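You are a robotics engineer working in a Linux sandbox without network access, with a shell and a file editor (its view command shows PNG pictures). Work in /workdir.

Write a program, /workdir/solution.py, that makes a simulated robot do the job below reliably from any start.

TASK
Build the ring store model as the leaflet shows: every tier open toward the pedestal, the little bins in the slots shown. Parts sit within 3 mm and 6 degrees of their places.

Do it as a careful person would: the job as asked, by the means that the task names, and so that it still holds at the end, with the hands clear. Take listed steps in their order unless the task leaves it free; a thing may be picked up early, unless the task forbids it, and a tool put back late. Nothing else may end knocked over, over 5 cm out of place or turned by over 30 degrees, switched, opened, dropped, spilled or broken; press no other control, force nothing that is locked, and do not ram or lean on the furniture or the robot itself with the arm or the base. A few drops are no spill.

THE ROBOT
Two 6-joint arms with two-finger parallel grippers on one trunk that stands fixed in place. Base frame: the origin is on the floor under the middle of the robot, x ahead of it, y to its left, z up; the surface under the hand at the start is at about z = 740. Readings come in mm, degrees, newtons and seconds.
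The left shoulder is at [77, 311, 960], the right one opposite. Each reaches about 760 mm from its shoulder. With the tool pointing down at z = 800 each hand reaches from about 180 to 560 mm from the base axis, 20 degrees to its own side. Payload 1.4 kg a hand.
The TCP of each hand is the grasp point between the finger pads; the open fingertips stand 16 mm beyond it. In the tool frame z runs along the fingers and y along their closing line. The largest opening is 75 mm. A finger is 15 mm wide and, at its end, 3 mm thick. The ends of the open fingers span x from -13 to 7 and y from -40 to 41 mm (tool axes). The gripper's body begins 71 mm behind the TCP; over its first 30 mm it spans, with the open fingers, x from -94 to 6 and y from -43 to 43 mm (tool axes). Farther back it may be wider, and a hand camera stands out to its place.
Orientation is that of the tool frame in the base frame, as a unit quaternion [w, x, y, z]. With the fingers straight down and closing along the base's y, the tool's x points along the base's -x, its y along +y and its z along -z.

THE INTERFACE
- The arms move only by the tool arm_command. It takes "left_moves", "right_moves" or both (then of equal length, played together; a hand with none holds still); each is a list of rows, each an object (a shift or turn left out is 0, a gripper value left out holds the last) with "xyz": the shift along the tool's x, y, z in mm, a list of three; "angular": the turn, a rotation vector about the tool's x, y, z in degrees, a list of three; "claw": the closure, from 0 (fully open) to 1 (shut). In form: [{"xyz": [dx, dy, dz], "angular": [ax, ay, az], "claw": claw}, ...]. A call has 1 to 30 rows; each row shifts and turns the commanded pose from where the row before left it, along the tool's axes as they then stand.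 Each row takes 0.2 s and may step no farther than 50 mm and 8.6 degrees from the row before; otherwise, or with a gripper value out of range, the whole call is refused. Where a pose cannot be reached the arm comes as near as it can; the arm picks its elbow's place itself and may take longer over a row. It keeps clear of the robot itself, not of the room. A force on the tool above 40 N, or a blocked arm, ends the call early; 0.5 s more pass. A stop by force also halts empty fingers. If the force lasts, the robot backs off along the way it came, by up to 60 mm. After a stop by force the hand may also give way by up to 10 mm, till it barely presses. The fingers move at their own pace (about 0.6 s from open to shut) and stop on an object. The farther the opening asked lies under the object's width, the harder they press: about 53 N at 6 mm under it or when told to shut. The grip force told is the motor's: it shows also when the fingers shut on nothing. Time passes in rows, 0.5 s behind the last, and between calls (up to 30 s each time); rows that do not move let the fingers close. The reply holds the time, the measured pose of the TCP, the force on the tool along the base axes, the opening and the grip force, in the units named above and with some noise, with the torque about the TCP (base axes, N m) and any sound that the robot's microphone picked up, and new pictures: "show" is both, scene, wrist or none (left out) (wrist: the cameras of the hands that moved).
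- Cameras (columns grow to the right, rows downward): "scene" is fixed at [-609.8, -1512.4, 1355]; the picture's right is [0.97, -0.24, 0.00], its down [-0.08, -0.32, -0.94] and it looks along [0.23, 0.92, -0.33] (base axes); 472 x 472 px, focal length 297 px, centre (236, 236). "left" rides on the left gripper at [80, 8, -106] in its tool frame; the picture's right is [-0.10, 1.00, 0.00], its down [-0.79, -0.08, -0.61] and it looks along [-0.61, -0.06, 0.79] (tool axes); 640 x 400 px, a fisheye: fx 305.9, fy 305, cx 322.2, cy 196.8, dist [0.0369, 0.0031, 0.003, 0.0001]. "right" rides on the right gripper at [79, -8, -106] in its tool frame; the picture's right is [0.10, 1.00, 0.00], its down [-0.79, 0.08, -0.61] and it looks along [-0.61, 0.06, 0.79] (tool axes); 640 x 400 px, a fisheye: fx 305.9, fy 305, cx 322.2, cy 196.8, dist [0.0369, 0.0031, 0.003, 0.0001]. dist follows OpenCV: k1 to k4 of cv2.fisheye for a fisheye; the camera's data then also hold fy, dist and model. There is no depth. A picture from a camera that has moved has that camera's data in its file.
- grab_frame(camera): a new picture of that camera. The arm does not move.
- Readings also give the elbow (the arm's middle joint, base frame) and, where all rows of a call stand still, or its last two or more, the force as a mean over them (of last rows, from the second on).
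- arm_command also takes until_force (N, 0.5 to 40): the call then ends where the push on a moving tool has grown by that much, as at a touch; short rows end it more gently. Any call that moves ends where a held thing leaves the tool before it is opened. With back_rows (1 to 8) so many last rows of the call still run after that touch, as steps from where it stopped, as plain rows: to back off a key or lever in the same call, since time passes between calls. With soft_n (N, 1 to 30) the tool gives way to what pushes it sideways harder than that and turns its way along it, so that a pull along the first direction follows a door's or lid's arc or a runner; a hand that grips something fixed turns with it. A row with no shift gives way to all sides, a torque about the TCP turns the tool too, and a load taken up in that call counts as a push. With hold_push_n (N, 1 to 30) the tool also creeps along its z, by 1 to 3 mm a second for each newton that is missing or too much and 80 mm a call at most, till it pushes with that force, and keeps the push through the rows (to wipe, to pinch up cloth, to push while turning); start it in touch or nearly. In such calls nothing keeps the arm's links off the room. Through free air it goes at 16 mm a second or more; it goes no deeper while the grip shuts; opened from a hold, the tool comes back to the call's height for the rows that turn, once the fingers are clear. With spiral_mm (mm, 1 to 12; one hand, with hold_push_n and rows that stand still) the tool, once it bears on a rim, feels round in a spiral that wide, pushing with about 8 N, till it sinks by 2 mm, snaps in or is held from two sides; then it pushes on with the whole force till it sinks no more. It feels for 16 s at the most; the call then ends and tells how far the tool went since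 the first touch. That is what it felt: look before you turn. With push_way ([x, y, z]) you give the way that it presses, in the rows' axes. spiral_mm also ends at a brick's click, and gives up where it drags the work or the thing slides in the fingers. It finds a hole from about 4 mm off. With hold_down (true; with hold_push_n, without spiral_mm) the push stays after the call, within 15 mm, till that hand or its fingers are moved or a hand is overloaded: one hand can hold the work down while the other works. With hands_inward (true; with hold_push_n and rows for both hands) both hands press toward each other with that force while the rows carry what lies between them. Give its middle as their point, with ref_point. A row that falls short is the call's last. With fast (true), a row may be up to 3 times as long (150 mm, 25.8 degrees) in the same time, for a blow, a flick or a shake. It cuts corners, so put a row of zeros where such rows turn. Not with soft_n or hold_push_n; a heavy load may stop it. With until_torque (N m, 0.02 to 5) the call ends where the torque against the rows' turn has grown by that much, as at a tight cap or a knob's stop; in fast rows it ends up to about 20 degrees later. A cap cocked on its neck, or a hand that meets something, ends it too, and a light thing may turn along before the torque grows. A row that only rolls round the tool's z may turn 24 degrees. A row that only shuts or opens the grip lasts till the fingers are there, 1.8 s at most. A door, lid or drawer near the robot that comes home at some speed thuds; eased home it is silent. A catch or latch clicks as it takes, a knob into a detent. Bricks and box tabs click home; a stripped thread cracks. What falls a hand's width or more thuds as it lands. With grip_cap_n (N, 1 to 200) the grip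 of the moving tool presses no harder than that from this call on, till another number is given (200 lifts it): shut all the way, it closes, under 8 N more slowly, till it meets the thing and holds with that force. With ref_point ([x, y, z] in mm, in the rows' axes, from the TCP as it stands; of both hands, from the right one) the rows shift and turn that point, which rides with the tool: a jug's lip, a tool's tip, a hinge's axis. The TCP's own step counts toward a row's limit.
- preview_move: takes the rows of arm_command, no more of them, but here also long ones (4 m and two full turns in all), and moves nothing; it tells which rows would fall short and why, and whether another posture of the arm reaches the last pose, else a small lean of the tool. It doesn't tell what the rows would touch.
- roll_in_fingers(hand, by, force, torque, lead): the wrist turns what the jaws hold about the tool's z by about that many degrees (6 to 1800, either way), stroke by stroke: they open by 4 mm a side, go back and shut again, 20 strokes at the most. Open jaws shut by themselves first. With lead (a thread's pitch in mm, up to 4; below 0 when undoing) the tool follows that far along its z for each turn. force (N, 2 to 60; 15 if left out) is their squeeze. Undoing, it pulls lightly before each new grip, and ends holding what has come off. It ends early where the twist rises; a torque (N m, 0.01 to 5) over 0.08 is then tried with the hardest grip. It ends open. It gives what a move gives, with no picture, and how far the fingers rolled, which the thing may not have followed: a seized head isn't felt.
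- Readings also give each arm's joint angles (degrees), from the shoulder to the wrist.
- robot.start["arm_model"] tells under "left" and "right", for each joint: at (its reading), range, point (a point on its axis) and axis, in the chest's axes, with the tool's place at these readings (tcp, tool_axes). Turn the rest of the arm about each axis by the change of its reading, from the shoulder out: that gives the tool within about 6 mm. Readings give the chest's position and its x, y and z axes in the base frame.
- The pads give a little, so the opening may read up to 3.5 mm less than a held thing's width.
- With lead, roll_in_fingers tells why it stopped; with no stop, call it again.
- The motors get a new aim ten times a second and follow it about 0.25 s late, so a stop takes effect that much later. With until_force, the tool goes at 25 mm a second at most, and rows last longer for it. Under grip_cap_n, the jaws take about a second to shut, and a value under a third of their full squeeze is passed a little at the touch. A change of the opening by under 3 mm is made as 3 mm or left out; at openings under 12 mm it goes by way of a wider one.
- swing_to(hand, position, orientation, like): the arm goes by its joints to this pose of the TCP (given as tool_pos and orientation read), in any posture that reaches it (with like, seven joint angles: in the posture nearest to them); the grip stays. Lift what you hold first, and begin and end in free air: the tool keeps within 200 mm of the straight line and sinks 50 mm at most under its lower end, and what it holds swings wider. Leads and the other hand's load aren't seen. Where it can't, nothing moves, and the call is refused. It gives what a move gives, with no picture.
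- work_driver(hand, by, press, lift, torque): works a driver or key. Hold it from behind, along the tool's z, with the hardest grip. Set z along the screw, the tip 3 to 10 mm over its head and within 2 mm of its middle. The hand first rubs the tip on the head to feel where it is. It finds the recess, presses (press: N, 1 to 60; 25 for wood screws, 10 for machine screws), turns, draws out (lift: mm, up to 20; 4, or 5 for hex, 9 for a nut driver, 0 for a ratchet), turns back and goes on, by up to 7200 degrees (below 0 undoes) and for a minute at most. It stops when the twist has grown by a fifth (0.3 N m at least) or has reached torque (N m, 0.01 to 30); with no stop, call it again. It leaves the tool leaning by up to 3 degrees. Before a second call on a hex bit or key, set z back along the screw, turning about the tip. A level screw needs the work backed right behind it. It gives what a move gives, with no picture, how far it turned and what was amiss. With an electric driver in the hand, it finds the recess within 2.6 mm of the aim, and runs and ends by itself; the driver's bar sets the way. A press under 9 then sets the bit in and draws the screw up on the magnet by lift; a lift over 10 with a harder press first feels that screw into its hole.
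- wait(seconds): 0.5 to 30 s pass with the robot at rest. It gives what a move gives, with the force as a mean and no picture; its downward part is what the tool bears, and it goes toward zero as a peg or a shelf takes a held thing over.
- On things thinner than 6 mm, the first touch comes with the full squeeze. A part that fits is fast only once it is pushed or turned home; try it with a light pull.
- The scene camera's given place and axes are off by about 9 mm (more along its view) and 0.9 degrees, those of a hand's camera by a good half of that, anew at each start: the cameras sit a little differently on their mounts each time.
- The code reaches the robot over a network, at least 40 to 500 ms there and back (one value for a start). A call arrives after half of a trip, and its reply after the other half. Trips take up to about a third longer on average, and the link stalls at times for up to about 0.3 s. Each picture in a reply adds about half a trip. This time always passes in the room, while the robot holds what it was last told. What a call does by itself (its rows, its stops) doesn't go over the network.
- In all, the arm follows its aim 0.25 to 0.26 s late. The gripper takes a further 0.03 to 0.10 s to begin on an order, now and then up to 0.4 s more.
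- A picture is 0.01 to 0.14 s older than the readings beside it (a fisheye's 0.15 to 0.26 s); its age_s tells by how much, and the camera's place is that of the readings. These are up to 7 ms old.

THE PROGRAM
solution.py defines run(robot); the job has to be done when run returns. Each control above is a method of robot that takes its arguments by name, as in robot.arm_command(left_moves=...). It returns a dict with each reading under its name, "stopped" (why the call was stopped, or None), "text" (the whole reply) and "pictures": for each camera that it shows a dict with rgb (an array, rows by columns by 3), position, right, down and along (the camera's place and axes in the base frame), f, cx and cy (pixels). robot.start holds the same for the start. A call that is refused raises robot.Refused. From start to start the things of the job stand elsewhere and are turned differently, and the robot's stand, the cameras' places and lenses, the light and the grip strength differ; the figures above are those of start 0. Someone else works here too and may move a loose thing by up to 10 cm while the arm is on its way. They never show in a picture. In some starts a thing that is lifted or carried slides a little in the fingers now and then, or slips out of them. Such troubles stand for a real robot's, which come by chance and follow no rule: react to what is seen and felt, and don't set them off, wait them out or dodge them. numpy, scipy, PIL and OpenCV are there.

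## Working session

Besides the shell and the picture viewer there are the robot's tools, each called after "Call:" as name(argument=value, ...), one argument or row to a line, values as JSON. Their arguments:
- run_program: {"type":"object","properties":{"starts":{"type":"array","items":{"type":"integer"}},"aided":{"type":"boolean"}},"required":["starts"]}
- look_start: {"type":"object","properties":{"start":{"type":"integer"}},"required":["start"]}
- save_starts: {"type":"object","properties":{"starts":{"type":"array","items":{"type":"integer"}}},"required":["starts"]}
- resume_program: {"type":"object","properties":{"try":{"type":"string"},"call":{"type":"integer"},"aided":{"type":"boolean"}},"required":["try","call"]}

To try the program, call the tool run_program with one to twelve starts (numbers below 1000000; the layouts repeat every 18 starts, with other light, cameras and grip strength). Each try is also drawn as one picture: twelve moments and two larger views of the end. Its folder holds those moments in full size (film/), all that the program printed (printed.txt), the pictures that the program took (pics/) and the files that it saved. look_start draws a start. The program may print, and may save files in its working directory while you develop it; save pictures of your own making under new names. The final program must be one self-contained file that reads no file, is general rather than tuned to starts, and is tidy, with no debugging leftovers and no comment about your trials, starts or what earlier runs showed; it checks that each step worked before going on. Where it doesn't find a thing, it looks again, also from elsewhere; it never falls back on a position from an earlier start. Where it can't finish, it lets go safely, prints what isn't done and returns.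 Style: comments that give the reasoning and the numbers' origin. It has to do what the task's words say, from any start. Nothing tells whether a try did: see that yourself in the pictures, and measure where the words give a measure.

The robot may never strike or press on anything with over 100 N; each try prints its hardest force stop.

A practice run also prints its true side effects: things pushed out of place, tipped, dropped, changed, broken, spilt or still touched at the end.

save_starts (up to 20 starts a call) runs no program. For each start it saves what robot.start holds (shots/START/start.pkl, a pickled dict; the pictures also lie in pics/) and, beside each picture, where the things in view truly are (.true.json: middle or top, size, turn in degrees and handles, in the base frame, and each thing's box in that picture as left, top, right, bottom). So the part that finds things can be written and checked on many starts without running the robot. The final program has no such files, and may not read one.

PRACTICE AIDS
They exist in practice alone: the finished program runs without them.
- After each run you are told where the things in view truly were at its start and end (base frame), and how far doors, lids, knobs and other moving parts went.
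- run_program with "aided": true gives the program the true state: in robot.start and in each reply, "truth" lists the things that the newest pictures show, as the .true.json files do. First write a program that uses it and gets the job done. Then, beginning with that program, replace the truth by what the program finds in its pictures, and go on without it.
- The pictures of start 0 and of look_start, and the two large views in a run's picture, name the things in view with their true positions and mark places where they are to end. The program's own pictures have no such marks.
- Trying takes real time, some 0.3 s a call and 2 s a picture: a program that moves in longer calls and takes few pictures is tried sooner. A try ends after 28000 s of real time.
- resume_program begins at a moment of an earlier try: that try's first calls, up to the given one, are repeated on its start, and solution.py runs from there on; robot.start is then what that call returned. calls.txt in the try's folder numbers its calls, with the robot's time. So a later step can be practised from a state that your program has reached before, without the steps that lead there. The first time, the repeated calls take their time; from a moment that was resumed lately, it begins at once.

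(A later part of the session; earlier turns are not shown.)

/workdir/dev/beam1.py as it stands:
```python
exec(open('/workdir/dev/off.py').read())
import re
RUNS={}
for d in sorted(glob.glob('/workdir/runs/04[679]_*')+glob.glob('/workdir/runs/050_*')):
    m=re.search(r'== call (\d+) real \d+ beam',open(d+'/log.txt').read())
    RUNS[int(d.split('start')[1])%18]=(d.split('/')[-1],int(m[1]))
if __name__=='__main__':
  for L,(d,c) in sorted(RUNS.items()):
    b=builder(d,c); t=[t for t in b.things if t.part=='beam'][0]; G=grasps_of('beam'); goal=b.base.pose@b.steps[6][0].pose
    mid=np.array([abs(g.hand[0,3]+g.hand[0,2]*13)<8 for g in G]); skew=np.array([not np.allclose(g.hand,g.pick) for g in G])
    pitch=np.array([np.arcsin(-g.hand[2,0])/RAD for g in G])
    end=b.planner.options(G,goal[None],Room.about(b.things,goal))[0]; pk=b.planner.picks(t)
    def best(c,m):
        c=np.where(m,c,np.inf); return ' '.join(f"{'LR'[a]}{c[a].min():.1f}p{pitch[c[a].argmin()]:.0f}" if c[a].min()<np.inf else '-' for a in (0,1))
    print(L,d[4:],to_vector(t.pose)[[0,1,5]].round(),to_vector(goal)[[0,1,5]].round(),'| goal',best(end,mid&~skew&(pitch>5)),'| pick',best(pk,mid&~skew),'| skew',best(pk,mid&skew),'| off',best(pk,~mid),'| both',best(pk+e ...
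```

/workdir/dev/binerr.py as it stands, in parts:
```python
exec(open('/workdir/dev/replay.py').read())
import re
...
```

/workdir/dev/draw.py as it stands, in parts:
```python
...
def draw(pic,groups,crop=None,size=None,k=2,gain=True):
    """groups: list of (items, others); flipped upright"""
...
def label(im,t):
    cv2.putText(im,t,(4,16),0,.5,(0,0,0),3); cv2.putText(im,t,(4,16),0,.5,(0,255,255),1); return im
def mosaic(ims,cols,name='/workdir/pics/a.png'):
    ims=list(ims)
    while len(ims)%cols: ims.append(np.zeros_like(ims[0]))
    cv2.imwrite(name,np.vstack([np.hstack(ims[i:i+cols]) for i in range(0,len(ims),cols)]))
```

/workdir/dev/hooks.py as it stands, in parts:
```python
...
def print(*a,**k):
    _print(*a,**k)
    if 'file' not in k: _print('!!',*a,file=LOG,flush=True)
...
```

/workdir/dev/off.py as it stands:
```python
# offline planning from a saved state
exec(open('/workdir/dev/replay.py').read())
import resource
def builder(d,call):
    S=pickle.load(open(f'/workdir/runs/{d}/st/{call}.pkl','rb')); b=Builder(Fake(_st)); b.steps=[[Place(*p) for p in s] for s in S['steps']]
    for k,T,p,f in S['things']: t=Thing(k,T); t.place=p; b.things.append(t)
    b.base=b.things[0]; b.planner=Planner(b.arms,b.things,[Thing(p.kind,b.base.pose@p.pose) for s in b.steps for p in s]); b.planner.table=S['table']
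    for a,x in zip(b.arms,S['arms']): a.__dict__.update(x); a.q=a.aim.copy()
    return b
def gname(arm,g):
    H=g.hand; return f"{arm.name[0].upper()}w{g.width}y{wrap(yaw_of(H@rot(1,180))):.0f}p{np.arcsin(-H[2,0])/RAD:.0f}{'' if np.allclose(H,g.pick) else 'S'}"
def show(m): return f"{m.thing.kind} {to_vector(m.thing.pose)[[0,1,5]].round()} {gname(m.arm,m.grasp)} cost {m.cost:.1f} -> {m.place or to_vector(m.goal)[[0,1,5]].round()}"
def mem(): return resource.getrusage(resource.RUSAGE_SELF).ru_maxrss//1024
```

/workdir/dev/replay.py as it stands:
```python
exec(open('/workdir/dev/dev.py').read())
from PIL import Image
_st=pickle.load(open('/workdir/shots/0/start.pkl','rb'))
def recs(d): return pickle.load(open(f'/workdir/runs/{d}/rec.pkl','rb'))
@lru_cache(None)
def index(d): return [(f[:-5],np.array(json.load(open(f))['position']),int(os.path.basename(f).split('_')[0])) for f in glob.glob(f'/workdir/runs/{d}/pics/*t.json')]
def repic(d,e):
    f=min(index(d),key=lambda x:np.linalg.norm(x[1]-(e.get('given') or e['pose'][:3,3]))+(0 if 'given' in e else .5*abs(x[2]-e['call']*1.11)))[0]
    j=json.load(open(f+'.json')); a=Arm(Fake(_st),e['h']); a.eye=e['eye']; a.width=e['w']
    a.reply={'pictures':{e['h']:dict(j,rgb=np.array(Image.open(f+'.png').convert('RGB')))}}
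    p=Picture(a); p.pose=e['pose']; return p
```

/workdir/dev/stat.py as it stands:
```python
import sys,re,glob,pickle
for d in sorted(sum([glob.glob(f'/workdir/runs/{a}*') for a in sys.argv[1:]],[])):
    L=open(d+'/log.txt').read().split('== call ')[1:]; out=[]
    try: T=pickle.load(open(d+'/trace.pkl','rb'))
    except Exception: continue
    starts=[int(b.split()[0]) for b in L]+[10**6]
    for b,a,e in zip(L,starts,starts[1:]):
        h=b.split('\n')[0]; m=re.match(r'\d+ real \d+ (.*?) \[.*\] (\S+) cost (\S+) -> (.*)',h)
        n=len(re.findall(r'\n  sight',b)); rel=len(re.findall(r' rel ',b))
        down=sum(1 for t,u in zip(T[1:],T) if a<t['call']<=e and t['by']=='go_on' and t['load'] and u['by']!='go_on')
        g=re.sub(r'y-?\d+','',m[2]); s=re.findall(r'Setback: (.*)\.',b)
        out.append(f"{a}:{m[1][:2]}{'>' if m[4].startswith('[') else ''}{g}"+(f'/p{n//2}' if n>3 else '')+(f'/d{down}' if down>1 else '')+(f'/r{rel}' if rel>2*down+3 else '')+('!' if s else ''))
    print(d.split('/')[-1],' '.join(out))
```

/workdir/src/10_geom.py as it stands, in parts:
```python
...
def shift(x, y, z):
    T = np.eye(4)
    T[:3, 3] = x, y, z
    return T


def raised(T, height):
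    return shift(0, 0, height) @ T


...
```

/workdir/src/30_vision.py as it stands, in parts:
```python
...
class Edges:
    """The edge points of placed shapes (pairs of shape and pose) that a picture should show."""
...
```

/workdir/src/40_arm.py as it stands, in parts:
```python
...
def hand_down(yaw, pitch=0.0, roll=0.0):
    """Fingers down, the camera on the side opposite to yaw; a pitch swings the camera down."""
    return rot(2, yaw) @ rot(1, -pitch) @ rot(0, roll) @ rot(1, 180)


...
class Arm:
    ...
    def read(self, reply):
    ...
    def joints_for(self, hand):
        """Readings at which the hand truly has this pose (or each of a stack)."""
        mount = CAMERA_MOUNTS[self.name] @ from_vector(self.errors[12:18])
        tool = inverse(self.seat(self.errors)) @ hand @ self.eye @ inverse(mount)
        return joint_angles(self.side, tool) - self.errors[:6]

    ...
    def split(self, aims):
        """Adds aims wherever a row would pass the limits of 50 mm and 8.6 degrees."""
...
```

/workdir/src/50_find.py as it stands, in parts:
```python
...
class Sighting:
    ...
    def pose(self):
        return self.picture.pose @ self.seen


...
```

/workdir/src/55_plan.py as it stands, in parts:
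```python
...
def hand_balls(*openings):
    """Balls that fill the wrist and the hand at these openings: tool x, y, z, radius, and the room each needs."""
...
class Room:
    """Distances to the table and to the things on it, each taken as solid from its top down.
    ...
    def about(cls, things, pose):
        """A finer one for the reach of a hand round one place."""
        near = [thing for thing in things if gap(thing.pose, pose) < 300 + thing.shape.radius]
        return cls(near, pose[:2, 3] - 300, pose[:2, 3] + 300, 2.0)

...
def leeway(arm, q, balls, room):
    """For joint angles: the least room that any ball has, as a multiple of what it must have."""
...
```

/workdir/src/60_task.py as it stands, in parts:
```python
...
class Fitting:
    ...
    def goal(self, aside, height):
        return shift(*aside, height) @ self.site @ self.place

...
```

View /workdir/runs/050_start83/m/446.jpg

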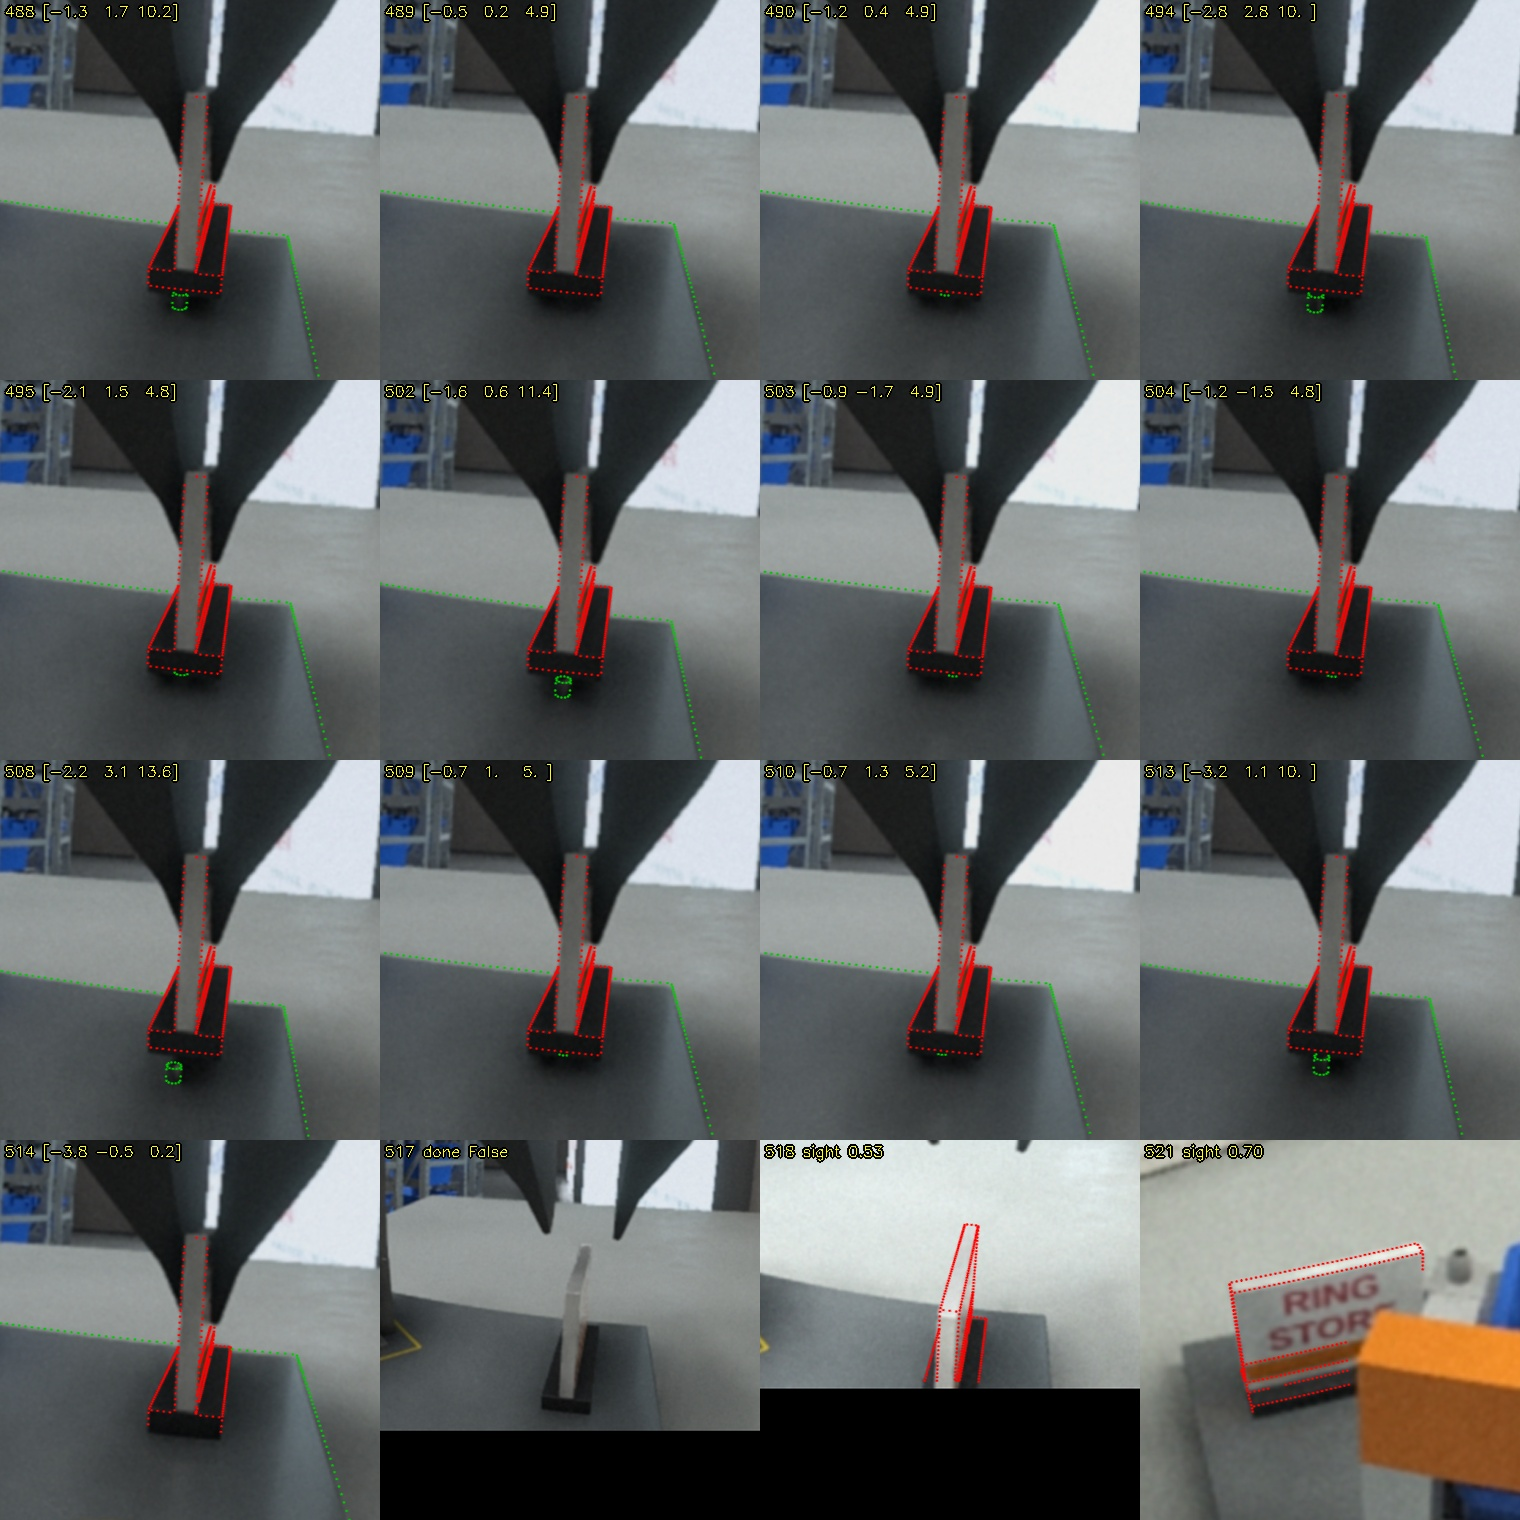

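```bash
cd /workdir && python dev/stat.py 046_start65 | tr ' ' '\n' | tail -5 | tr '\n' ' '; python - <<'EOF'
exec(open('/workdir/dev/replay.py').read())
d='050_start82'; R=[e for e in recs(d) if e['tag']=='sight' and 432<e['call']<466]
ims=[]
for e in R:
    p=repic(d,e); k,T,_=e['things'][e['i']]; print(e['call'],k,len(Edges(p,[(SHAPES[k],T)],[]).pixels))
    ims.append(label(draw(p,[([(SHAPES[k],T)],[])],None,k=.75),str(e['call'])))
mosaic([ims[0],ims[-2]],2)
EOF
cat src/30_vision.py
```

```text
405:be>Lw9p45S/p3 425:beLw9p25/p2 447:siRw5p45 470:peRw31p25 487:fiRw48p45 434 pedestal 133
443 pedestal 146
452 pedestal 146
461 pedestal 148
465 pedestal 234


# ---------------------------------------------------------------------------
# Pictures, and fitting the shapes' edges to them
# ---------------------------------------------------------------------------

# Weights of red, green and blue that bring out each colour and leave grey at zero.
TINTS = {"blue": (-0.5, -0.5, 1), "orange": (1, -0.8, -0.2), "yellow": (-0.7, 1.7, -1)}


class Picture:
    """A hand camera's fisheye picture, with the arm's state when it was taken."""

    def __init__(self, arm):
        data = arm.reply["pictures"][arm.name]
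        self.arm, self.q, self.lag = arm, arm.q, arm.aim - arm.q
        self.pose = arm.camera_pose(self.q, self.lag, arm.errors)
        self.cover = [finger_shape(round(arm.width)), HAND_BODY]
        self.focal = np.array([data["f"], data["fy"]])
        self.centre = np.array([data["cx"], data["cy"]])
        self.dist = np.asarray(data["dist"])
        self.rgb = cv2.GaussianBlur(np.asarray(data["rgb"], np.float32), (0, 0), 0.6)
        # Most of a picture is plain, so the smaller steps between neighbours measure its grain.
        steps = np.diff(cv2.blur(self.rgb[:200, 100:-100], (1, 3)), axis=1)
        self.grain = max(np.percentile(np.sqrt((steps ** 2).mean(2)), 35), 0.3)

    @property
    def hand(self):
        return self.pose @ inverse(self.arm.eye)

    def bulge(self, angle):
        a, (k1, k2, k3, k4) = angle * angle, self.dist
        return 1 + a * (k1 + a * (k2 + a * (k3 + a * k4)))

    def project(self, points):
        seen = apply(inverse(self.pose), points)
        off = np.hypot(seen[..., 0], seen[..., 1]) + 1e-9
        angle = np.arctan2(off, seen[..., 2])
        return self.centre + self.focal * seen[..., :2] * (angle * self.bulge(angle) / off)[..., None]

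    def inside(self, pixels):
        height, width = self.rgb.shape[:2]
        u, v = pixels[..., 0], pixels[..., 1]
        # The lens's circle of 345 px cuts off the corners.
        return ((u > 4) & (u < width - 5) & (v > 4) & (v < height - 5)
                & (np.linalg.norm(pixels - self.centre, axis=-1) < 335))

    def sample(self, pixels):
        pixels = pixels.astype(np.float32)
        return cv2.remap(self.rgb, pixels[..., 0], pixels[..., 1], cv2.INTER_LINEAR, borderMode=cv2.BORDER_REPLICATE)

    def shows(self, points, others=()):
        """Which points lie in the picture and behind neither the hand nor the others."""
        shown = self.inside(self.project(points))
        if not shown.any():
            return shown
        # Only things near the bundle of rays need a closer look.
        eye, middle = self.pose[:3, 3], points[shown].mean(0)
        spread, way = np.linalg.norm(points[shown] - middle, axis=1).max(), middle - eye
        for shape, T in [*((shape, self.hand) for shape in self.cover), *others]:
            to = apply(T, shape.centre) - eye
            off = to - way * min(max(to @ way / (way @ way), 0), 1)
            if off @ off > (spread + shape.radius) ** 2:
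                continue
            back = inverse(T)
            shown[shown] = ~shape.hides(apply(back, eye), apply(back, points[shown]), 0.6)
        return shown

    @lru_cache(maxsize=22)      # of 2 MB each
    def lines(self, tint, blur):
        """The picture's edges in one tint, as vectors at twice their angle, so that clutter cancels when blurred."""
        light = self.rgb.mean(2) + 10
        if tint == "grey":
            shade, faint = np.log(light), 0.02
        else:
            shade, faint = self.rgb @ np.float32(TINTS[tint]) / light, 0.03
            shade = (shade - np.median(shade) - 0.05).clip(0)
        down, right = np.gradient(cv2.GaussianBlur(shade, (0, 0), 0.7))
        noise = self.grain / cv2.blur(light, (9, 9))
        vectors = np.dstack([down * down - right * right, -2 * down * right])
        vectors /= (down * down + right * right + faint ** 2 + noise ** 2)[..., None]
        return cv2.GaussianBlur(vectors, (0, 0), blur)


class Edges:
    """The edge points of placed shapes (pairs of shape and pose) that a picture should show."""

    def __init__(self, picture, items, others=()):
        found = []
        for n, (shape, T) in enumerate(items):
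            i, outward = shape.showing(apply(inverse(T), picture.pose[:3, 3]))
            keep = picture.shows(apply(T, shape.points[i] + 0.25 * outward), [*items[:n], *items[n + 1:], *others])
            i, R = i[keep], T[:3, :3].T
            found.append((apply(T, shape.points[i]), shape.tangents[i] @ R, outward[keep] @ R, shape.kinds[i]))
        self.picture = picture
        self.points, self.tangents, outward, self.kinds = map(np.concatenate, zip(*found))
        self.pixels = picture.project(self.points)
        self.along = unit(picture.project(self.points + 0.2 * self.tangents) - self.pixels)
        across = self.along[:, ::-1] * [-1, 1]
        out = np.sum((picture.project(self.points + 0.2 * outward) - self.pixels) * across, 1)
        self.across = across * np.where(out < 0, -1, 1)[:, None]

    def __len__(self):
        return len(self.points)

    def peaks(self, reach):
        """Across each edge point, every half pixel within reach: where an edge lies and how strong it is."""
        offsets = np.arange(-reach - 2.5, reach + 2.6, 0.5)
        line = self.pixels[:, None] + offsets[None, :, None] * self.across[:, None]
        profile = sum(self.picture.sample(line + a * self.along[:, None]) for a in (-1.5, 0, 1.5)) / 3
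        step = profile[:, 5:-3] - profile[:, 3:-5]
        y = profile @ np.float32([0.7, 0.7, -1.1])
        ridge = (y[:, 3:-5] + y[:, 4:-4] + y[:, 5:-3]) / 3 - (y[:, :-8] + y[:, 8:]) / 2
        kinds = self.kinds[:, None]
        strength = np.where(kinds == YELLOW, ridge, np.where(kinds == BLUE, (step[..., 0] - step[..., 2]) / 2,
                                                             np.sqrt((step * step).mean(2)))).clip(0)
        a, b, c = strength[:, :-2], strength[:, 1:-1], strength[:, 2:]
        peak = (b > a) & (b >= c)
        where = offsets[5:-5] + np.where(peak, 0.25 * (a - c) / np.minimum(a - 2 * b + c, -1e-6), 0)
        b = np.where(peak, b, 0)
        # A peak counts as far as it stands out of the grain and compares with the strongest near it.
        worth = b ** 2 / (b ** 2 + (4 * self.picture.grain) ** 2) * np.sqrt(b / (b.max(1, keepdims=True) + 1e-6))
        return where, worth

    def match(self, tint):
        """How well edges of the right direction lie at the points: 0 in clutter, 1 at best."""
        if len(self) < 12:
            return 0.0
        pixels = self.pixels[None].astype(np.float32)
        found = cv2.remap(self.picture.lines(tint, 0.7), pixels, None, cv2.INTER_LINEAR)[0]
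        u, v = self.along.T
        return float(np.mean(found[:, 0] * (u * u - v * v) + found[:, 1] * 2 * u * v))

    def slopes(self, frame):
        """Pixels across each edge per mm and degree that the shapes move in the frame's axes."""
        G = np.stack([np.sum((self.picture.project(self.points + 0.05 * axis) - self.pixels) * self.across, 1)
                      for axis in frame[:3, :3].T], 1) / 0.05
        return np.hstack([G, np.cross(apply(inverse(frame), self.points), G) * RAD])


Fit = namedtuple("Fit", "move score count information")


def track(picture, items, others, frame, slack, reaches=(6, 3, 2)):
    """Moves the items as one body onto the picture's edges.

    `slack` is how far they may be off (mm and degrees, in the frame's axes).
    The score is the share of their edge points that the picture confirms.
    """
    prior = np.diag(1 / np.asarray(slack, float) ** 2)
    x, move = np.zeros(6), np.eye(4)
    for reach in reaches:
        edges = Edges(picture, [(shape, move @ T) for shape, T in items], others)
        if len(edges) < 12:
            return Fit(np.eye(4), 0.0, 0, np.zeros((6, 6)))
        where, worth = edges.peaks(reach)
        J, step = edges.slopes(frame @ shift(*x[:3])), np.zeros(6)
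        for width in np.geomspace(reach / 2, max(reach / 5, 0.6), 8):
            miss = where - (J @ step)[:, None]
            share = worth * np.exp(-0.5 * (miss / width) ** 2)
            total = share.sum(1)
            miss = (share * miss).sum(1) / (total + 1e-9)
            weight = total / (total + 0.15) / (2 * width) ** 2
            information = (J.T * weight) @ J
            step += np.linalg.solve(information + prior, (J.T * weight) @ miss - prior @ (x + step))
        x += step
        move = frame @ from_vector(x) @ inverse(frame)
    return Fit(move, float(np.mean(total / (total + 0.15))), len(edges), information)


def search(picture, items, others, frame, spans, steps):
    """The best move of the items on a grid of small shifts and turns; tracking alone can lock onto a wrong edge."""
    edges = Edges(picture, items, others)
    if len(edges) < 12:
        return np.eye(4), 0.0
    grid = np.stack(np.meshgrid(*[np.arange(-a, a + 1e-6, b) for a, b in zip(spans, steps)]), -1).reshape(-1, 6)
    some = slice(None, None, 1 + len(edges) // 250)
    offsets = grid.astype(np.float32) @ edges.slopes(frame)[some].T.astype(np.float32)
    reach = int(min(np.abs(offsets).max() + 3, 45))
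    worth = edges.peaks(reach)[1][some].astype(np.float32)
    table = np.minimum(6 * cv2.GaussianBlur(worth, (0, 0), 2.4, sigmaY=0.01), 1)
    table -= 0.5 * table.mean(1, keepdims=True)
    columns = np.clip(np.rint((offsets + reach) * 2).astype(int), 0, table.shape[1] - 1)
    scores = table[np.arange(len(table)), columns].mean(1)
    return frame @ from_vector(grid[scores.argmax()]) @ inverse(frame), float(scores.max())
```

View /workdir/pics/a.png

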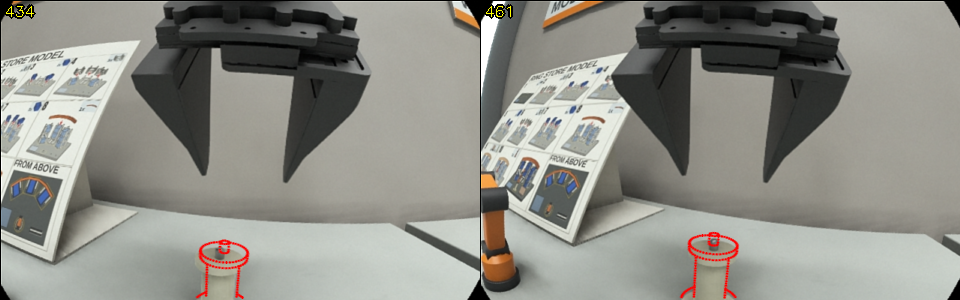

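```bash
cd /workdir && cat > /tmp/b2.py <<'EOF'
__name__='x'; exec(open('/workdir/dev/beam1.py').read())
for L in (0,1,12,3,15,6):
    d,c=RUNS[L]; b=builder(d,c); goal=b.base.pose@b.steps[6][0].pose; room=Room.about(b.things,goal); print('layout',L)
    for arm in b.arms:
        out=[]
        for pitch in (-30,-20,40,50,55,60,65,70):
            best=None
            for yaw in (0,180):
                H=goal@shift(0,0,9)@hand_down(yaw,pitch)@shift(1.5,0,-13)
                q=arm.joints_for(np.array([H,raised(H,32)])); bend=np.nan_to_num(q[:,2]-FOREARM_BEND,nan=-1); lim=np.nan_to_num(np.minimum(q-JOINT_LOW,JOINT_HIGH-q).min(),nan=-1)
                free=leeway(arm,q[0],hand_balls(27,9),room) if bend[0]>0 else 0
                if best is None or bend[0]>best[0]: best=(bend[0],bend[1],lim,free)
            out.append(f'p{pitch}: '+('-' if best[0]<0 else '%.0f/%.0f l%.0f f%.1f'%best))
        print('  ',arm.name[0],' | '.join(out))
EOF
python /tmp/b2.py; python - <<'EOF'
import re,glob,numpy as np
# where do slides show: at the first measure or later?
first=[];later=[]
for f in glob.glob('/workdir/runs/0[345]*/log.txt'):
    for blk in re.split(r'\n  grip ',open(f).read()):
        L=re.findall(r'\n  (\d+) rel .* load [\d.]+ \[(.*?)\]',blk)
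        for i,(c,v) in enumerate(L):
            v=np.array(v.split(),float)
            if len(v)==3 and (np.hypot(*v[:2])>7 or abs(v[2])>7): (later if i else first).append((f.split('/')[-2],c,v.tolist()))
print(len(first),len(later)); print(later[:12])
rows=[m for f in glob.glob('/workdir/runs/0[345]*/printed.txt') for m in re.findall(r'stopped in row (\d+).*held thing',open(f).read())]; print(sorted(map(int,rows)))
EOF
```

```text
layout 0
   l p-30: - | p-20: - | p40: - | p50: - | p55: 17/-1 l-1 f2.8 | p60: 28/18 l25 f2.7 | p65: 36/30 l26 f2.7 | p70: 43/38 l22 f2.6
   r p-30: - | p-20: - | p40: - | p50: - | p55: 13/-1 l-1 f2.8 | p60: 28/19 l30 f2.7 | p65: 37/31 l27 f2.7 | p70: 45/41 l23 f2.6
layout 1
   l p-30: - | p-20: - | p40: - | p50: - | p55: - | p60: 17/-1 l-1 f2.7 | p65: 29/22 l28 f2.7 | p70: 38/34 l23 f2.6
   r p-30: - | p-20: - | p40: - | p50: - | p55: 12/-1 l-1 f2.8 | p60: 26/15 l27 f2.7 | p65: 34/28 l26 f2.7 | p70: 42/37 l22 f2.6
layout 12
   l p-30: - | p-20: - | p40: - | p50: - | p55: 21/4 l16 f2.8 | p60: 33/26 l34 f2.7 | p65: 42/37 l30 f2.7 | p70: 49/46 l26 f2.6
   r p-30: 30/22 l14 f2.5 | p-20: 15/-1 l-1 f3.8 | p40: 20/-1 l-1 f3.1 | p50: 35/27 l26 f2.9 | p55: 40/34 l32 f2.8 | p60: 45/40 l30 f2.7 | p65: 49/45 l25 f2.7 | p70: 54/50 l21 f2.6
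layout 3
   l p-30: 38/31 l4 f2.5 | p-20: 21/-1 l-1 f3.8 | p40: 26/11 l18 f3.1 | p50: 43/36 l37 f2.9 | p55: 49/44 l38 f2.8 | p60: 55/50 l33 f2.7 | p65: 60/56 l28 f2.7 | p70: 65/62 l24 f2.6
   r p-30: 29/19 l7 f2.5 | p-20: - | p40: 16/-1 l-1 f3.1 | p50: 36/28 l27 f2.9 | p55: 43/37 l35 f2.8 | p60: 48/44 l31 f2.7 | p65: 54/50 l26 f2.7 | p70: 59/56 l21 f2.6
layout 15
   l p-30: 34/26 l9 f2.5 | p-20: 20/-1 l-1 f3.8 | p40: 27/14 l13 f3.1 | p50: 41/34 l28 f2.9 | p55: 46/40 l35 f2.8 | p60: 51/46 l32 f2.7 | p65: 56/52 l27 f2.7 | p70: 60/57 l22 f2.6
   r p-30: 26/17 l-2 f2.5 | p-20: - | p40: 10/-1 l-1 f3.1 | p50: 35/28 l36 f2.9 | p55: 43/37 l39 f2.8 | p60: 49/45 l34 f2.7 | p65: 55/52 l30 f2.7 | p70: 61/58 l26 f2.6
layout 6
   l p-30: 45/39 l-12 f2.5 | p-20: 25/9 l-12 f3.8 | p40: 34/24 l35 f3.1 | p50: 52/47 l49 f2.9 | p55: 59/55 l45 f2.8 | p60: 66/62 l42 f2.7 | p65: 71/68 l38 f2.7 | p70: 76/74 l35 f2.6
   r p-30: - | p-20: - | p40: - | p50: - | p55: - | p60: - | p65: - | p70: -
12 5
[('050_start84', '60', [6.7, 0.6, -8.0]), ('041_start51', '330', [-5.2, 5.2, 2.8]), ('041_start49', '449', [3.3, -1.7, -9.7]), ('050_start83', '759', [0.0, -0.0, -8.7]), ('032_start25', '337', [1.8, -1.4, -8.5])]
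[1, 4, 4, 4, 5, 5, 5, 5, 5, 5, 5, 5, 6, 6, 6, 6, 7, 8, 8, 9, 9, 10, 12, 13, 19, 26]
```

```bash
cd /workdir && sed -n 1,150p src/50_find.py
```

```text
# ---------------------------------------------------------------------------
# Finding things on the table
# ---------------------------------------------------------------------------

# For each kind: the tint in which it stands out, the grid (mm) and the turns that are tried,
# and the least match that counts: a good half of what the real thing gets in a close picture.
Looks = namedtuple("Looks", "tint step yaws least")
LOOKS = {"base": Looks("yellow", 12, np.arange(0, 360, 6), 0.25),
         "leaflet": Looks("grey", 6, np.arange(-15, 15.1, 1.5), 0.35),
         "bin": Looks("blue", 5, np.arange(0, 180, 12), 0.45),
         "beam": Looks("orange", 10, np.arange(0, 360, 6), 0.42),
         "figure": Looks("orange", 5, np.arange(0, 360, 12), 0.28),
         "tier": Looks("grey", 4, np.arange(0, 360, 9), 0.25),
         "sign": Looks("grey", 4, np.arange(0, 180, 9), 0.45),
         "pedestal": Looks("grey", 3, np.zeros(1), 0.35)}
LOOKS = {kind: LOOKS.get(kind) or LOOKS[rest.part]._replace(yaws=np.arange(0, 360, 9)) for kind, rest in RESTS.items()}


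@lru_cache(maxsize=None)
def outlines(kind, elevation):
    """For views from every 10 degrees round a shape: 90 of the edge points that show."""
    shape, rows = SHAPES[kind], []
    for azimuth in range(0, 360, 10):
        i = shape.showing(shape.centre + (rot(2, azimuth) @ rot(1, -elevation))[:3, 0] * 300)[0]
        if kind == "base":
            i = i[shape.kinds[i] == YELLOW]
        rows.append(i[np.linspace(0, len(i) - 1, 90).astype(int)] if len(i) else np.zeros(90, int))
    return np.array(rows)


def sweep(picture, kind, spots, yaws):
    """How well the picture's edges fit the kind standing at each spot and turned by each yaw."""
    shape, looks, eye = SHAPES[kind], LOOKS[kind], picture.pose[:3, 3]
    lines = picture.lines(looks.tint, 0.4 * looks.step)
    turns = np.array([rot(2, yaw)[:3, :3].T for yaw in yaws])
    scores = np.zeros((len(spots), len(yaws)))
    # Within a tile of 10 by 10 spots, the picture of each point moves in proportion.
    tiles = np.unique((spots - spots.min(0)) // (10 * looks.step), axis=0, return_inverse=True)[1].ravel()
    for tile in range(tiles.max() + 1):
        middle = spots[tiles == tile].mean(0)
        x, y, z = unit(eye - middle - [0, 0, shape.centre[2]])
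        views = outlines(kind, 15 * round(np.arcsin(z) / RAD / 15))
        i = views[np.rint((np.arctan2(y, x) / RAD - yaws) / 10).astype(int) % 36]
        points = shape.points[i] @ turns + middle
        pixels = picture.project(points)
        u, v = np.moveaxis(unit(picture.project(points + shape.tangents[i] @ turns) - pixels), -1, 0)
        expected = np.stack([u * u - v * v, 2 * u * v], -1)
        # Edges along the commonest direction and the rest must both fit, else the table's edge would do.
        along = np.sum(expected * unit(expected.mean(1, keepdims=True)), -1, keepdims=True) > 0
        weights = [expected * part / (part.sum(1, keepdims=True) + 1) for part in (along, ~along)]
        weights = np.stack(weights, -1).reshape(len(yaws), -1, 2).astype(np.float32)
        slopes = np.stack([picture.project(points + axis) - pixels for axis in np.eye(3)[:2]]).reshape(2, -1)
        where = (spots[tiles == tile] - middle)[:, :2].astype(np.float32) @ slopes.astype(np.float32)
        where += pixels.ravel().astype(np.float32)
        found = cv2.remap(lines, where.reshape(len(where), -1, 2), None, cv2.INTER_NEAREST)
        both = found.reshape(len(where), len(yaws), -1).transpose(1, 0, 2) @ weights
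        scores[tiles == tile] = np.sqrt(both.clip(0).prod(-1)).T
    return scores


def grid(low, high, step, z):
    x, y = np.meshgrid(*[np.arange(a, b + 1e-6, step) for a, b in zip(low, high)])
    return np.stack([x.ravel(), y.ravel(), np.full(x.size, z)], 1)


def guesses(picture, kind, spots, yaws, count):
    """The best distinct poses of a sweep, with their scores."""
    scores, found = sweep(picture, kind, spots, yaws), []
    step, period = LOOKS[kind].step, SYMMETRY.get(kind, 360)
    for _ in range(count):
        i, j = np.unravel_index(scores.argmax(), scores.shape)
        found.append((scores[i, j], upright(*spots[i], yaws[j])))
        near = np.linalg.norm(spots - spots[i], axis=1) < 4.5 * step
        scores[np.ix_(near, np.abs(wrap(yaws - yaws[j], period)) < 25)] = -1
    return found


def match(picture, kind, pose, others):
    tint = "grey" if RESTS[kind].part in ("base", "figure") else LOOKS[kind].tint
    return Edges(picture, [(SHAPES[kind], pose)], others).match(tint)


class Sighting:
    """A thing fitted to one picture, starting within `off` mm of where it is."""

    def __init__(self, picture, kind, pose, others=(), off=5.0):
        shape, middle = SHAPES[kind], shift(*SHAPES[kind].centre)
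        turn = 0.01 if kind == "pedestal" else off / shape.radius / RAD
        # Far off, it is the camera that is not yet calibrated. A fallen part may lie aslant.
        reaches, tilt = (20, 14, 9, 6, 4, 3, 2), 4 if off > 15 else 0.5 if kind == RESTS[kind].part else 3
        if off <= 15:
            spans, steps = (off, off, off / 2, 0, 0, turn), (off / 4, off / 4, off / 2, 1, 1, turn / 2)
            pose = search(picture, [(shape, pose)], others, pose @ middle, spans, steps)[0] @ pose
            reaches = (4, 3, 2)
        fit = track(picture, [(shape, pose)], others, pose @ middle, (off, off, off, tilt, tilt, turn), reaches)
        self.picture, self.score, self.count = picture, fit.score, fit.count
        self.match = match(picture, kind, fit.move @ pose, others)
        self.seen = inverse(picture.pose) @ fit.move @ pose
        # Besides the fit's own doubt: the arm's model holds to 0.7 mm and 0.2 degrees, and
        # a shape that is 0.4 mm too large or small seems nearer or farther.
        depth = apply(inverse(self.seen @ middle), [0, 0, 0]) * 0.4 / shape.radius
        doubt = np.linalg.inv(fit.information + 1e-4 * np.eye(6)) + np.diag([0.5] * 3 + [0.04] * 3)
        doubt[:3, :3] += np.outer(depth, depth)
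        self.weight = np.linalg.cholesky(np.linalg.inv(doubt)).T

    @property
    def pose(self):
        return self.picture.pose @ self.seen


class Thing:
    """A part, the base or the leaflet.

    `place` is where on the model it has been built in; `failed` lists the arms and grasps that went
    wrong where it stands; `moves` counts its moves; `lost` says that it has to be looked for again.
    """

    def __init__(self, kind, pose, sightings=()):
        self.kind, self.pose, self.sightings = kind, pose, list(sightings)
        self.place, self.failed, self.moves, self.lost = None, [], 0, False

    @property
    def shape(self):
        return SHAPES[self.kind]

    @property
    def part(self):
        return RESTS[self.kind].part

    @property
    def loose(self):
        return self.place is None and self.kind not in ("base", "leaflet")

    @property
    def item(self):
        return self.shape, self.pose

    @property
    def match(self):
        """The sightings' mean match; a thing that few pictures confirm counts for less."""
        return sum(s.match for s in self.sightings) / (len(self.sightings) + 0.2)


# How far the entries of Arm.errors are expected to be off.
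ERROR_SIZES = np.array([3.0] * 6 + [0.4] * 6 + [8.0] * 3 + [1.2] * 3 + [8.0] * 3 + [0.8] * 3)


def calibrate(arms, things, pictures):
```

```bash
cd /workdir && sed -n 150,307p src/50_find.py; sed -n 95,216p src/10_geom.py
```

```text
def calibrate(arms, things, pictures):
    """Finds the arms' errors and the things' places that best explain all sightings of upright things."""
    owners, sightings = zip(*[(n, s) for n, thing in enumerate(things) for s in thing.sightings])
    cameras = [pictures.index(s.picture) for s in sightings]
    middles = np.array([shift(*things[n].shape.centre) for n in owners])
    seen = np.array([s.seen for s in sightings]) @ middles
    weights = np.array([s.weight for s in sightings])

    @lru_cache(maxsize=8)
    def camera_poses(errors):
        errors = np.reshape(errors, (-1, 24))
        return np.array([p.arm.camera_pose(p.q, p.lag, errors[arms.index(p.arm)]) for p in pictures])

    def places(x):
        return np.array([upright(a, b, t.pose[2, 3], yaw) for t, (a, b, yaw) in zip(things, x[48:].reshape(-1, 3))])

    def misses(x):
        E = inverse(places(x)[list(owners)] @ middles) @ camera_poses(tuple(x[:48]))[cameras] @ seen
        turn = (E[:, [2, 0, 1], [1, 2, 0]] - E[:, [1, 2, 0], [2, 0, 1]]) / 2 / RAD
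        miss = np.einsum("nij,nj->ni", weights, np.hstack([E[:, :3, 3], turn]))
        # A sighting that misses by far is a wrong fit; it must not pull in proportion.
        miss /= (1 + np.sum(miss ** 2, 1, keepdims=True) / 16) ** 0.3
        return np.r_[miss.ravel(), x[:48] / np.tile(ERROR_SIZES, 2)]

    start = np.r_[arms[0].errors, arms[1].errors, np.ravel([[*t.pose[:2, 3], yaw_of(t.pose)] for t in things])]
    x = least_squares(misses, start, method="lm", ftol=1e-4, x_scale="jac").x
    arms[0].errors, arms[1].errors = x[:24], x[24:48]
    for thing, pose in zip(things, places(x)):
        thing.pose = pose
    for picture, pose in zip(pictures, camera_poses(tuple(x[:48]))):
        picture.pose = pose
    return misses(x)[:-48].reshape(-1, 6)


def sight_base(picture, built=()):
    """The base in a picture whose camera may be off by several degrees, or None. `built` is in the base's frame."""
    found = guesses(picture, "base", grid((260, -360), (660, 360), 12, PLATE_Z), LOOKS["base"].yaws, 3)
    sightings = [Sighting(picture, "base", pose, [(shape, pose @ T) for shape, T in built], 20)
                 for score, pose in found if score > 0.06]
    best = max(sightings, key=lambda s: s.score, default=None)
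    # Right fits score 0.7 or more; a fit that is one tower off gets about 0.55.
    return best if best and best.score > 0.67 and best.count > 300 else None


def alike(kind, a, b, within):
    return gap(a, b) < 1.5 * within and abs(wrap(yaw_of(a) - yaw_of(b), SYMMETRY.get(kind, 360))) < 14


def clear_view(picture, kind, points, others=()):
    """Which points the picture shows from near enough and from well above; the leaflet is large and upright."""
    rays = picture.pose[:3, 3] - points
    good = (np.linalg.norm(rays, axis=1) < 550) & (unit(rays)[:, 2] > 0.4) | (kind == "leaflet")
    good[good] = picture.shows(points[good], others)
    return good


def sight_all(pictures, kind, pose, others, off):
    """Sightings of a thing in the (at most four) pictures that show the most of it, the nearest first."""
    shape = SHAPES[kind]
    points = apply(pose, shape.points[::len(shape.points) // 40])
    ranked = sorted(((clear_view(p, kind, points, others).mean(), np.linalg.norm(p.pose[:3, 3] - pose[:3, 3]), n)
                     for n, p in enumerate(pictures)), key=lambda view: -view[0] ** 2 / view[1])
    return [Sighting(pictures[n], kind, pose, others, off) for share, _, n in ranked[:4] if share > 0.4]


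def free_spots(spots, kind, known):
    """Spots where a thing of this kind could stand without running into a known one."""
    shape = SHAPES[kind]
    room = 0 if kind == "beam" else 0.8 * np.minimum(-shape.low, shape.high)[:2].min()
    for thing in known:
        local = apply(inverse(thing.pose), spots)
        outside = np.maximum(thing.shape.low - local, local - thing.shape.high)[:, :2].max(1)
        if thing.kind == "base" and (np.abs(local[:, 2]) < 1).all():
            sticker = np.linalg.norm(local[:, :2] - [STICKER_COLUMNS[1], STICKER_ROWS[1]], axis=1)
            spots = spots[(outside < 0) & (sticker > 42)]       # its squares would pass for a tier or a bin
        elif thing.kind == "beam":      # other things can stand within its bow
            spots = spots[thing.shape.depth(local + 9 * UP) > room]
        else:
            spots = spots[outside > room]
    return spots


def candidates(kind, count, pictures, known, area):
    """Things of a kind that the pictures may show at these spots; there are at most `count` real ones."""
    shape, looks, others, proposals = SHAPES[kind], LOOKS[kind], [thing.item for thing in known], []
    # Each spot is tried in the four nearest pictures that show it.
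    middles = area + shape.centre * UP
    ranges = np.array([np.where(clear_view(p, kind, middles), np.linalg.norm(middles - p.pose[:3, 3], axis=1), np.inf)
                       for p in pictures])
    for picture, near in zip(pictures, np.isfinite(ranges) & (ranges <= np.sort(ranges, 0)[:4][-1])):
        spots = area[near]
        # Only spots with edges about them are worth a sweep.
        busy = cv2.blur(np.linalg.norm(picture.lines(looks.tint, 0.4 * looks.step), axis=2), (41, 41))
        u, v = picture.project(spots + shape.centre * UP).astype(int).T
        spots = spots[busy[v, u] > (0.05 if looks.tint == "grey" else 0.01)]
        if len(spots):
            proposals += [(*guess, picture) for guess in guesses(picture, kind, spots, looks.yaws, 3 * count + 2)]
    tried, found = [], []
    for _, pose, picture in sorted(proposals, key=lambda proposal: -proposal[0]):
        if len(tried) < 20 + 10 * count and not any(alike(kind, pose, other, looks.step) for other in tried):
            tried.append(pose)
            first = Sighting(picture, kind, pose, others, 1.2 * looks.step)
            if first.match > 0.8 * looks.least and not any(alike(kind, first.pose, t.pose, 6) for t in found):
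                # A tier looks much the same when turned half round, so both ways compete.
                for turn in (0, 180) if kind == "tier" else (0,):
                    found.append(Thing(kind, levelled(first.pose @ rot(2, turn), pose[2, 3])))
                    found[-1].sightings = sight_all(pictures, kind, found[-1].pose, others, 6) or [first][turn:]
    return found


def find(kinds, count, pictures, known, low, high, levels=(TABLE_Z,)):
    """Up to `count` more things of these kinds between two corners of the table."""
    found, best = [], []
    for kind, level in product(kinds, levels):
        area = free_spots(grid(low, high, LOOKS[kind].step, level), kind, known)
        if len(area):
            found += candidates(kind, count, pictures, known, area)
    for thing in sorted(found, key=lambda thing: -thing.match):
        apart = all(gap(thing.pose, other.pose) > 1.1 * thing.shape.radius for other in best)
        free = len(free_spots(thing.pose[None, :3, 3], thing.kind, [other for other in known if other.loose]))
        if len(best) < count and thing.match > LOOKS[thing.kind].least and apart and free:
            best.append(thing)
    return best


def calibrate_eye(arm, pictures):
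    """Finds where the fingers stand before the camera; only they stay sharp in the median of the pictures.

    The camera can be some 20 mm off its nominal place along its view. Returns how well the fingers match.
    """
    picture = copy(pictures[0])
    picture.rgb, picture.cover = np.median([p.rgb for p in pictures[-12:]], 0), []
    picture.grain /= 2
    fingers, body = finger_shape(round(OPEN)), Shape([box(-102, 16, -70, 70, -95, -45)], spacing=50)
    fits = []
    for depth in range(-32, 33, 3):
        hand = picture.pose @ shift(0, 0, depth) @ inverse(CAMERA_MOUNTS[arm.name])
        spans, steps = (18, 18, 0, 0, 0, 0), (0.75, 0.75, 1, 1, 1, 1)
        hand = search(picture, [(fingers, hand)], [(body, hand)], picture.pose, spans, steps)[0] @ hand
        for reaches in (4, 3), (3, 2):
            hand = track(picture, [(fingers, hand)], [(body, hand)], hand, [3] * 3 + [0.2] * 3, reaches).move @ hand
        fits.append((Edges(picture, [(fingers, hand)], [(body, hand)]).match("grey"), hand))
    best, hand = max(fits, key=lambda fit: fit[0])
    arm.eye = inverse(hand) @ picture.pose
    return best


def read_bin_plan(sightings):
    """The sticker's blue squares by level and tower, or None if no picture shows them all."""
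    squares = np.array([[x, y, 0] for y in STICKER_ROWS for x in STICKER_COLUMNS])
    shades = []
    for sighting in sightings:
        points = apply(sighting.pose, squares)
        if clear_view(sighting.picture, "base", points).all():
            rgb = sighting.picture.sample(sighting.picture.project(points)[None])[0]
            shades.append(rgb @ TINTS["blue"] / (rgb.mean(1) + 10))
    # Blue squares have a shade of 0.7 or more, white ones stay under 0.15 in any light.
    return (np.median(shades, 0) > 0.35).reshape(3, 3) if shades else None
    return (angle + period / 2) % period - period / 2


def unit(v):
    return v / (np.linalg.norm(v, axis=-1, keepdims=True) + 1e-12)


# ---------------------------------------------------------------------------
# Shapes: unions of convex solids, each given by its corners
# ---------------------------------------------------------------------------

def box(x0, x1, y0, y1, z0, z1):
    return np.array([[x, y, z] for x in (x0, x1) for y in (y0, y1) for z in (z0, z1)], float)


def ring(radius, z, x=0.0, y=0.0, sides=16):
    a = (np.arange(sides) + 0.5) * 2 * np.pi / sides
    return np.stack([x + radius * np.cos(a), y + radius * np.sin(a), np.full(sides, float(z))], 1)


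def cylinder(radius, z0, z1, x=0.0, y=0.0, sides=16):
    return np.vstack([ring(radius, z0, x, y, sides), ring(radius, z1, x, y, sides)])


STEP, ROUND, YELLOW, BLUE = range(4)


class Shape:
    """Convex solids, with points sampled along the edges that a picture can show.

    An edge is a STEP in brightness, a ROUND side that shows only as an outline,
    the middle of a printed YELLOW line, or the outline of a BLUE thing.
    `prints` are (kind, from, to, normal) of lines drawn on a face.
    """

    def __init__(self, solids, prints=(), spacing=2.0, blue=False):
        self.solids = solids
        self.take_measure()
        planes, edges = [], []
        for corners in solids:
            hull = ConvexHull(corners)
            planes.append(np.unique(hull.equations.round(4), axis=0))
            normals = hull.equations[:, :3]
            for i, others in enumerate(hull.neighbors):
                for k, j in enumerate(others):
                    bend = normals[i] @ normals[j]
                    if i < j and bend < 0.999:
                        a, b = corners[np.delete(hull.simplices[i], k)]
                        kind = BLUE if blue else ROUND if bend > 0.68 else STEP
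                        edges.append((kind, a, b, normals[i], normals[j]))
        self.planes = np.vstack(planes)
        ends = np.cumsum([0] + [len(p) for p in planes])
        self.faces = [slice(a, b) for a, b in zip(ends, ends[1:])]      # each solid's rows of the planes
        edges += [(kind, np.array(a, float), np.array(b, float), n, n) for kind, a, b, n in prints]
        rows = []
        for kind, a, b, n1, n2 in edges:
            count = max(1, int(round(np.linalg.norm(b - a) / spacing)))
            for t in (np.arange(count) + 0.5) / count:
                rows.append(np.r_[a + t * (b - a), unit(b - a), n1, n2, kind])
        rows = np.array(rows)
        p, n1, n2 = rows[:, :3], rows[:, 6:9], rows[:, 9:12]
        # Where another solid continues a face, the edge between them does not show.
        bend = np.sum(n1 * n2, 1, keepdims=True)
        over1 = self.depth(p + 0.05 * n1 - 0.2 * unit(n2 - bend * n1)) < 0
        over2 = self.depth(p + 0.05 * n2 - 0.2 * unit(n1 - bend * n2)) < 0
        beyond = self.depth(p + 0.1 * (n1 + n2)) < 0
        crease = beyond & (over1 != over2)
        keep = crease | ~(over1 | over2 | beyond)
        n1[crease & over1] = n2[crease & over1]
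        n2[crease & over2] = n1[crease & over2]
        self.points, self.tangents = p[keep], rows[keep, 3:6]
        self.normals1, self.normals2 = n1[keep], n2[keep]
        self.kinds = rows[keep, 12].astype(int)

    def placed(self, T):
        """The same shape in another frame."""
        shape = copy(self)
        shape.solids = [apply(T, corners) for corners in self.solids]
        shape.planes, shape.points = self.planes @ inverse(T), apply(T, self.points)
        shape.tangents, shape.normals1, shape.normals2 = (
            v @ T[:3, :3].T for v in (self.tangents, self.normals1, self.normals2))
        shape.take_measure()
        return shape

    def take_measure(self):
        self.corners = np.vstack(self.solids)
        self.low, self.high = self.corners.min(0), self.corners.max(0)
        self.centre = (self.low + self.high) / 2
        self.radius = np.linalg.norm(self.corners - self.centre, axis=1).max()

    def depth(self, points):
        """How far points lie outside the shape (a lower bound); below 0 inside."""
        heights = self.planes[:, :3] @ points.T + self.planes[:, 3:]
        return np.min([heights[i].max(0) for i in self.faces], 0)

    def showing(self, eye):
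        """Indices of the edge points that show from eye, and the way out of the shape at each."""
        view = unit(eye - self.points)
        facing1, facing2 = np.sum(view * self.normals1, 1), np.sum(view * self.normals2, 1)
        outline = (self.kinds == ROUND) | (self.kinds == BLUE)
        i = np.flatnonzero(np.where(outline, facing1 * facing2 < 0, np.maximum(facing1, facing2) > 0.03))
        outward = unit(self.normals1[i] + self.normals2[i])
        lifted = self.points[i] + 0.25 * outward
        # A blue outline must not have more blue behind it either.
        keep = ~self.hides(eye, lifted + 80 * (self.kinds[i, None] == BLUE) * unit(lifted - eye))
        return i[keep], outward[keep]

    def hides(self, eye, points, margin=0.0):
        """Which points lie behind the shape (grown by margin) as seen from eye."""
        rays, middle = points - eye, self.centre - eye
        lengths, reach = np.einsum("ij,ij->i", rays, rays), rays @ middle
        along = (reach / lengths).clip(0, 1)
        near = middle @ middle - along * (2 * reach - along * lengths) < (self.radius + margin) ** 2
        hidden = np.zeros(len(points), bool)
        if near.any():
            slope = (self.planes[:, :3] @ rays[near].T).astype(np.float32)
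            height = (self.planes[:, :3] @ eye + self.planes[:, 3] - margin).astype(np.float32)[:, None]
            slope[slope == 0] = 1e-9
            t = -height / slope
            enter, leave = np.where(slope < 0, t, 0), np.where(slope > 0, t, 1)
            hidden[near] = np.any([enter[i].max(0, initial=0) < leave[i].min(0, initial=1) for i in self.faces], 0)
        return hidden
```

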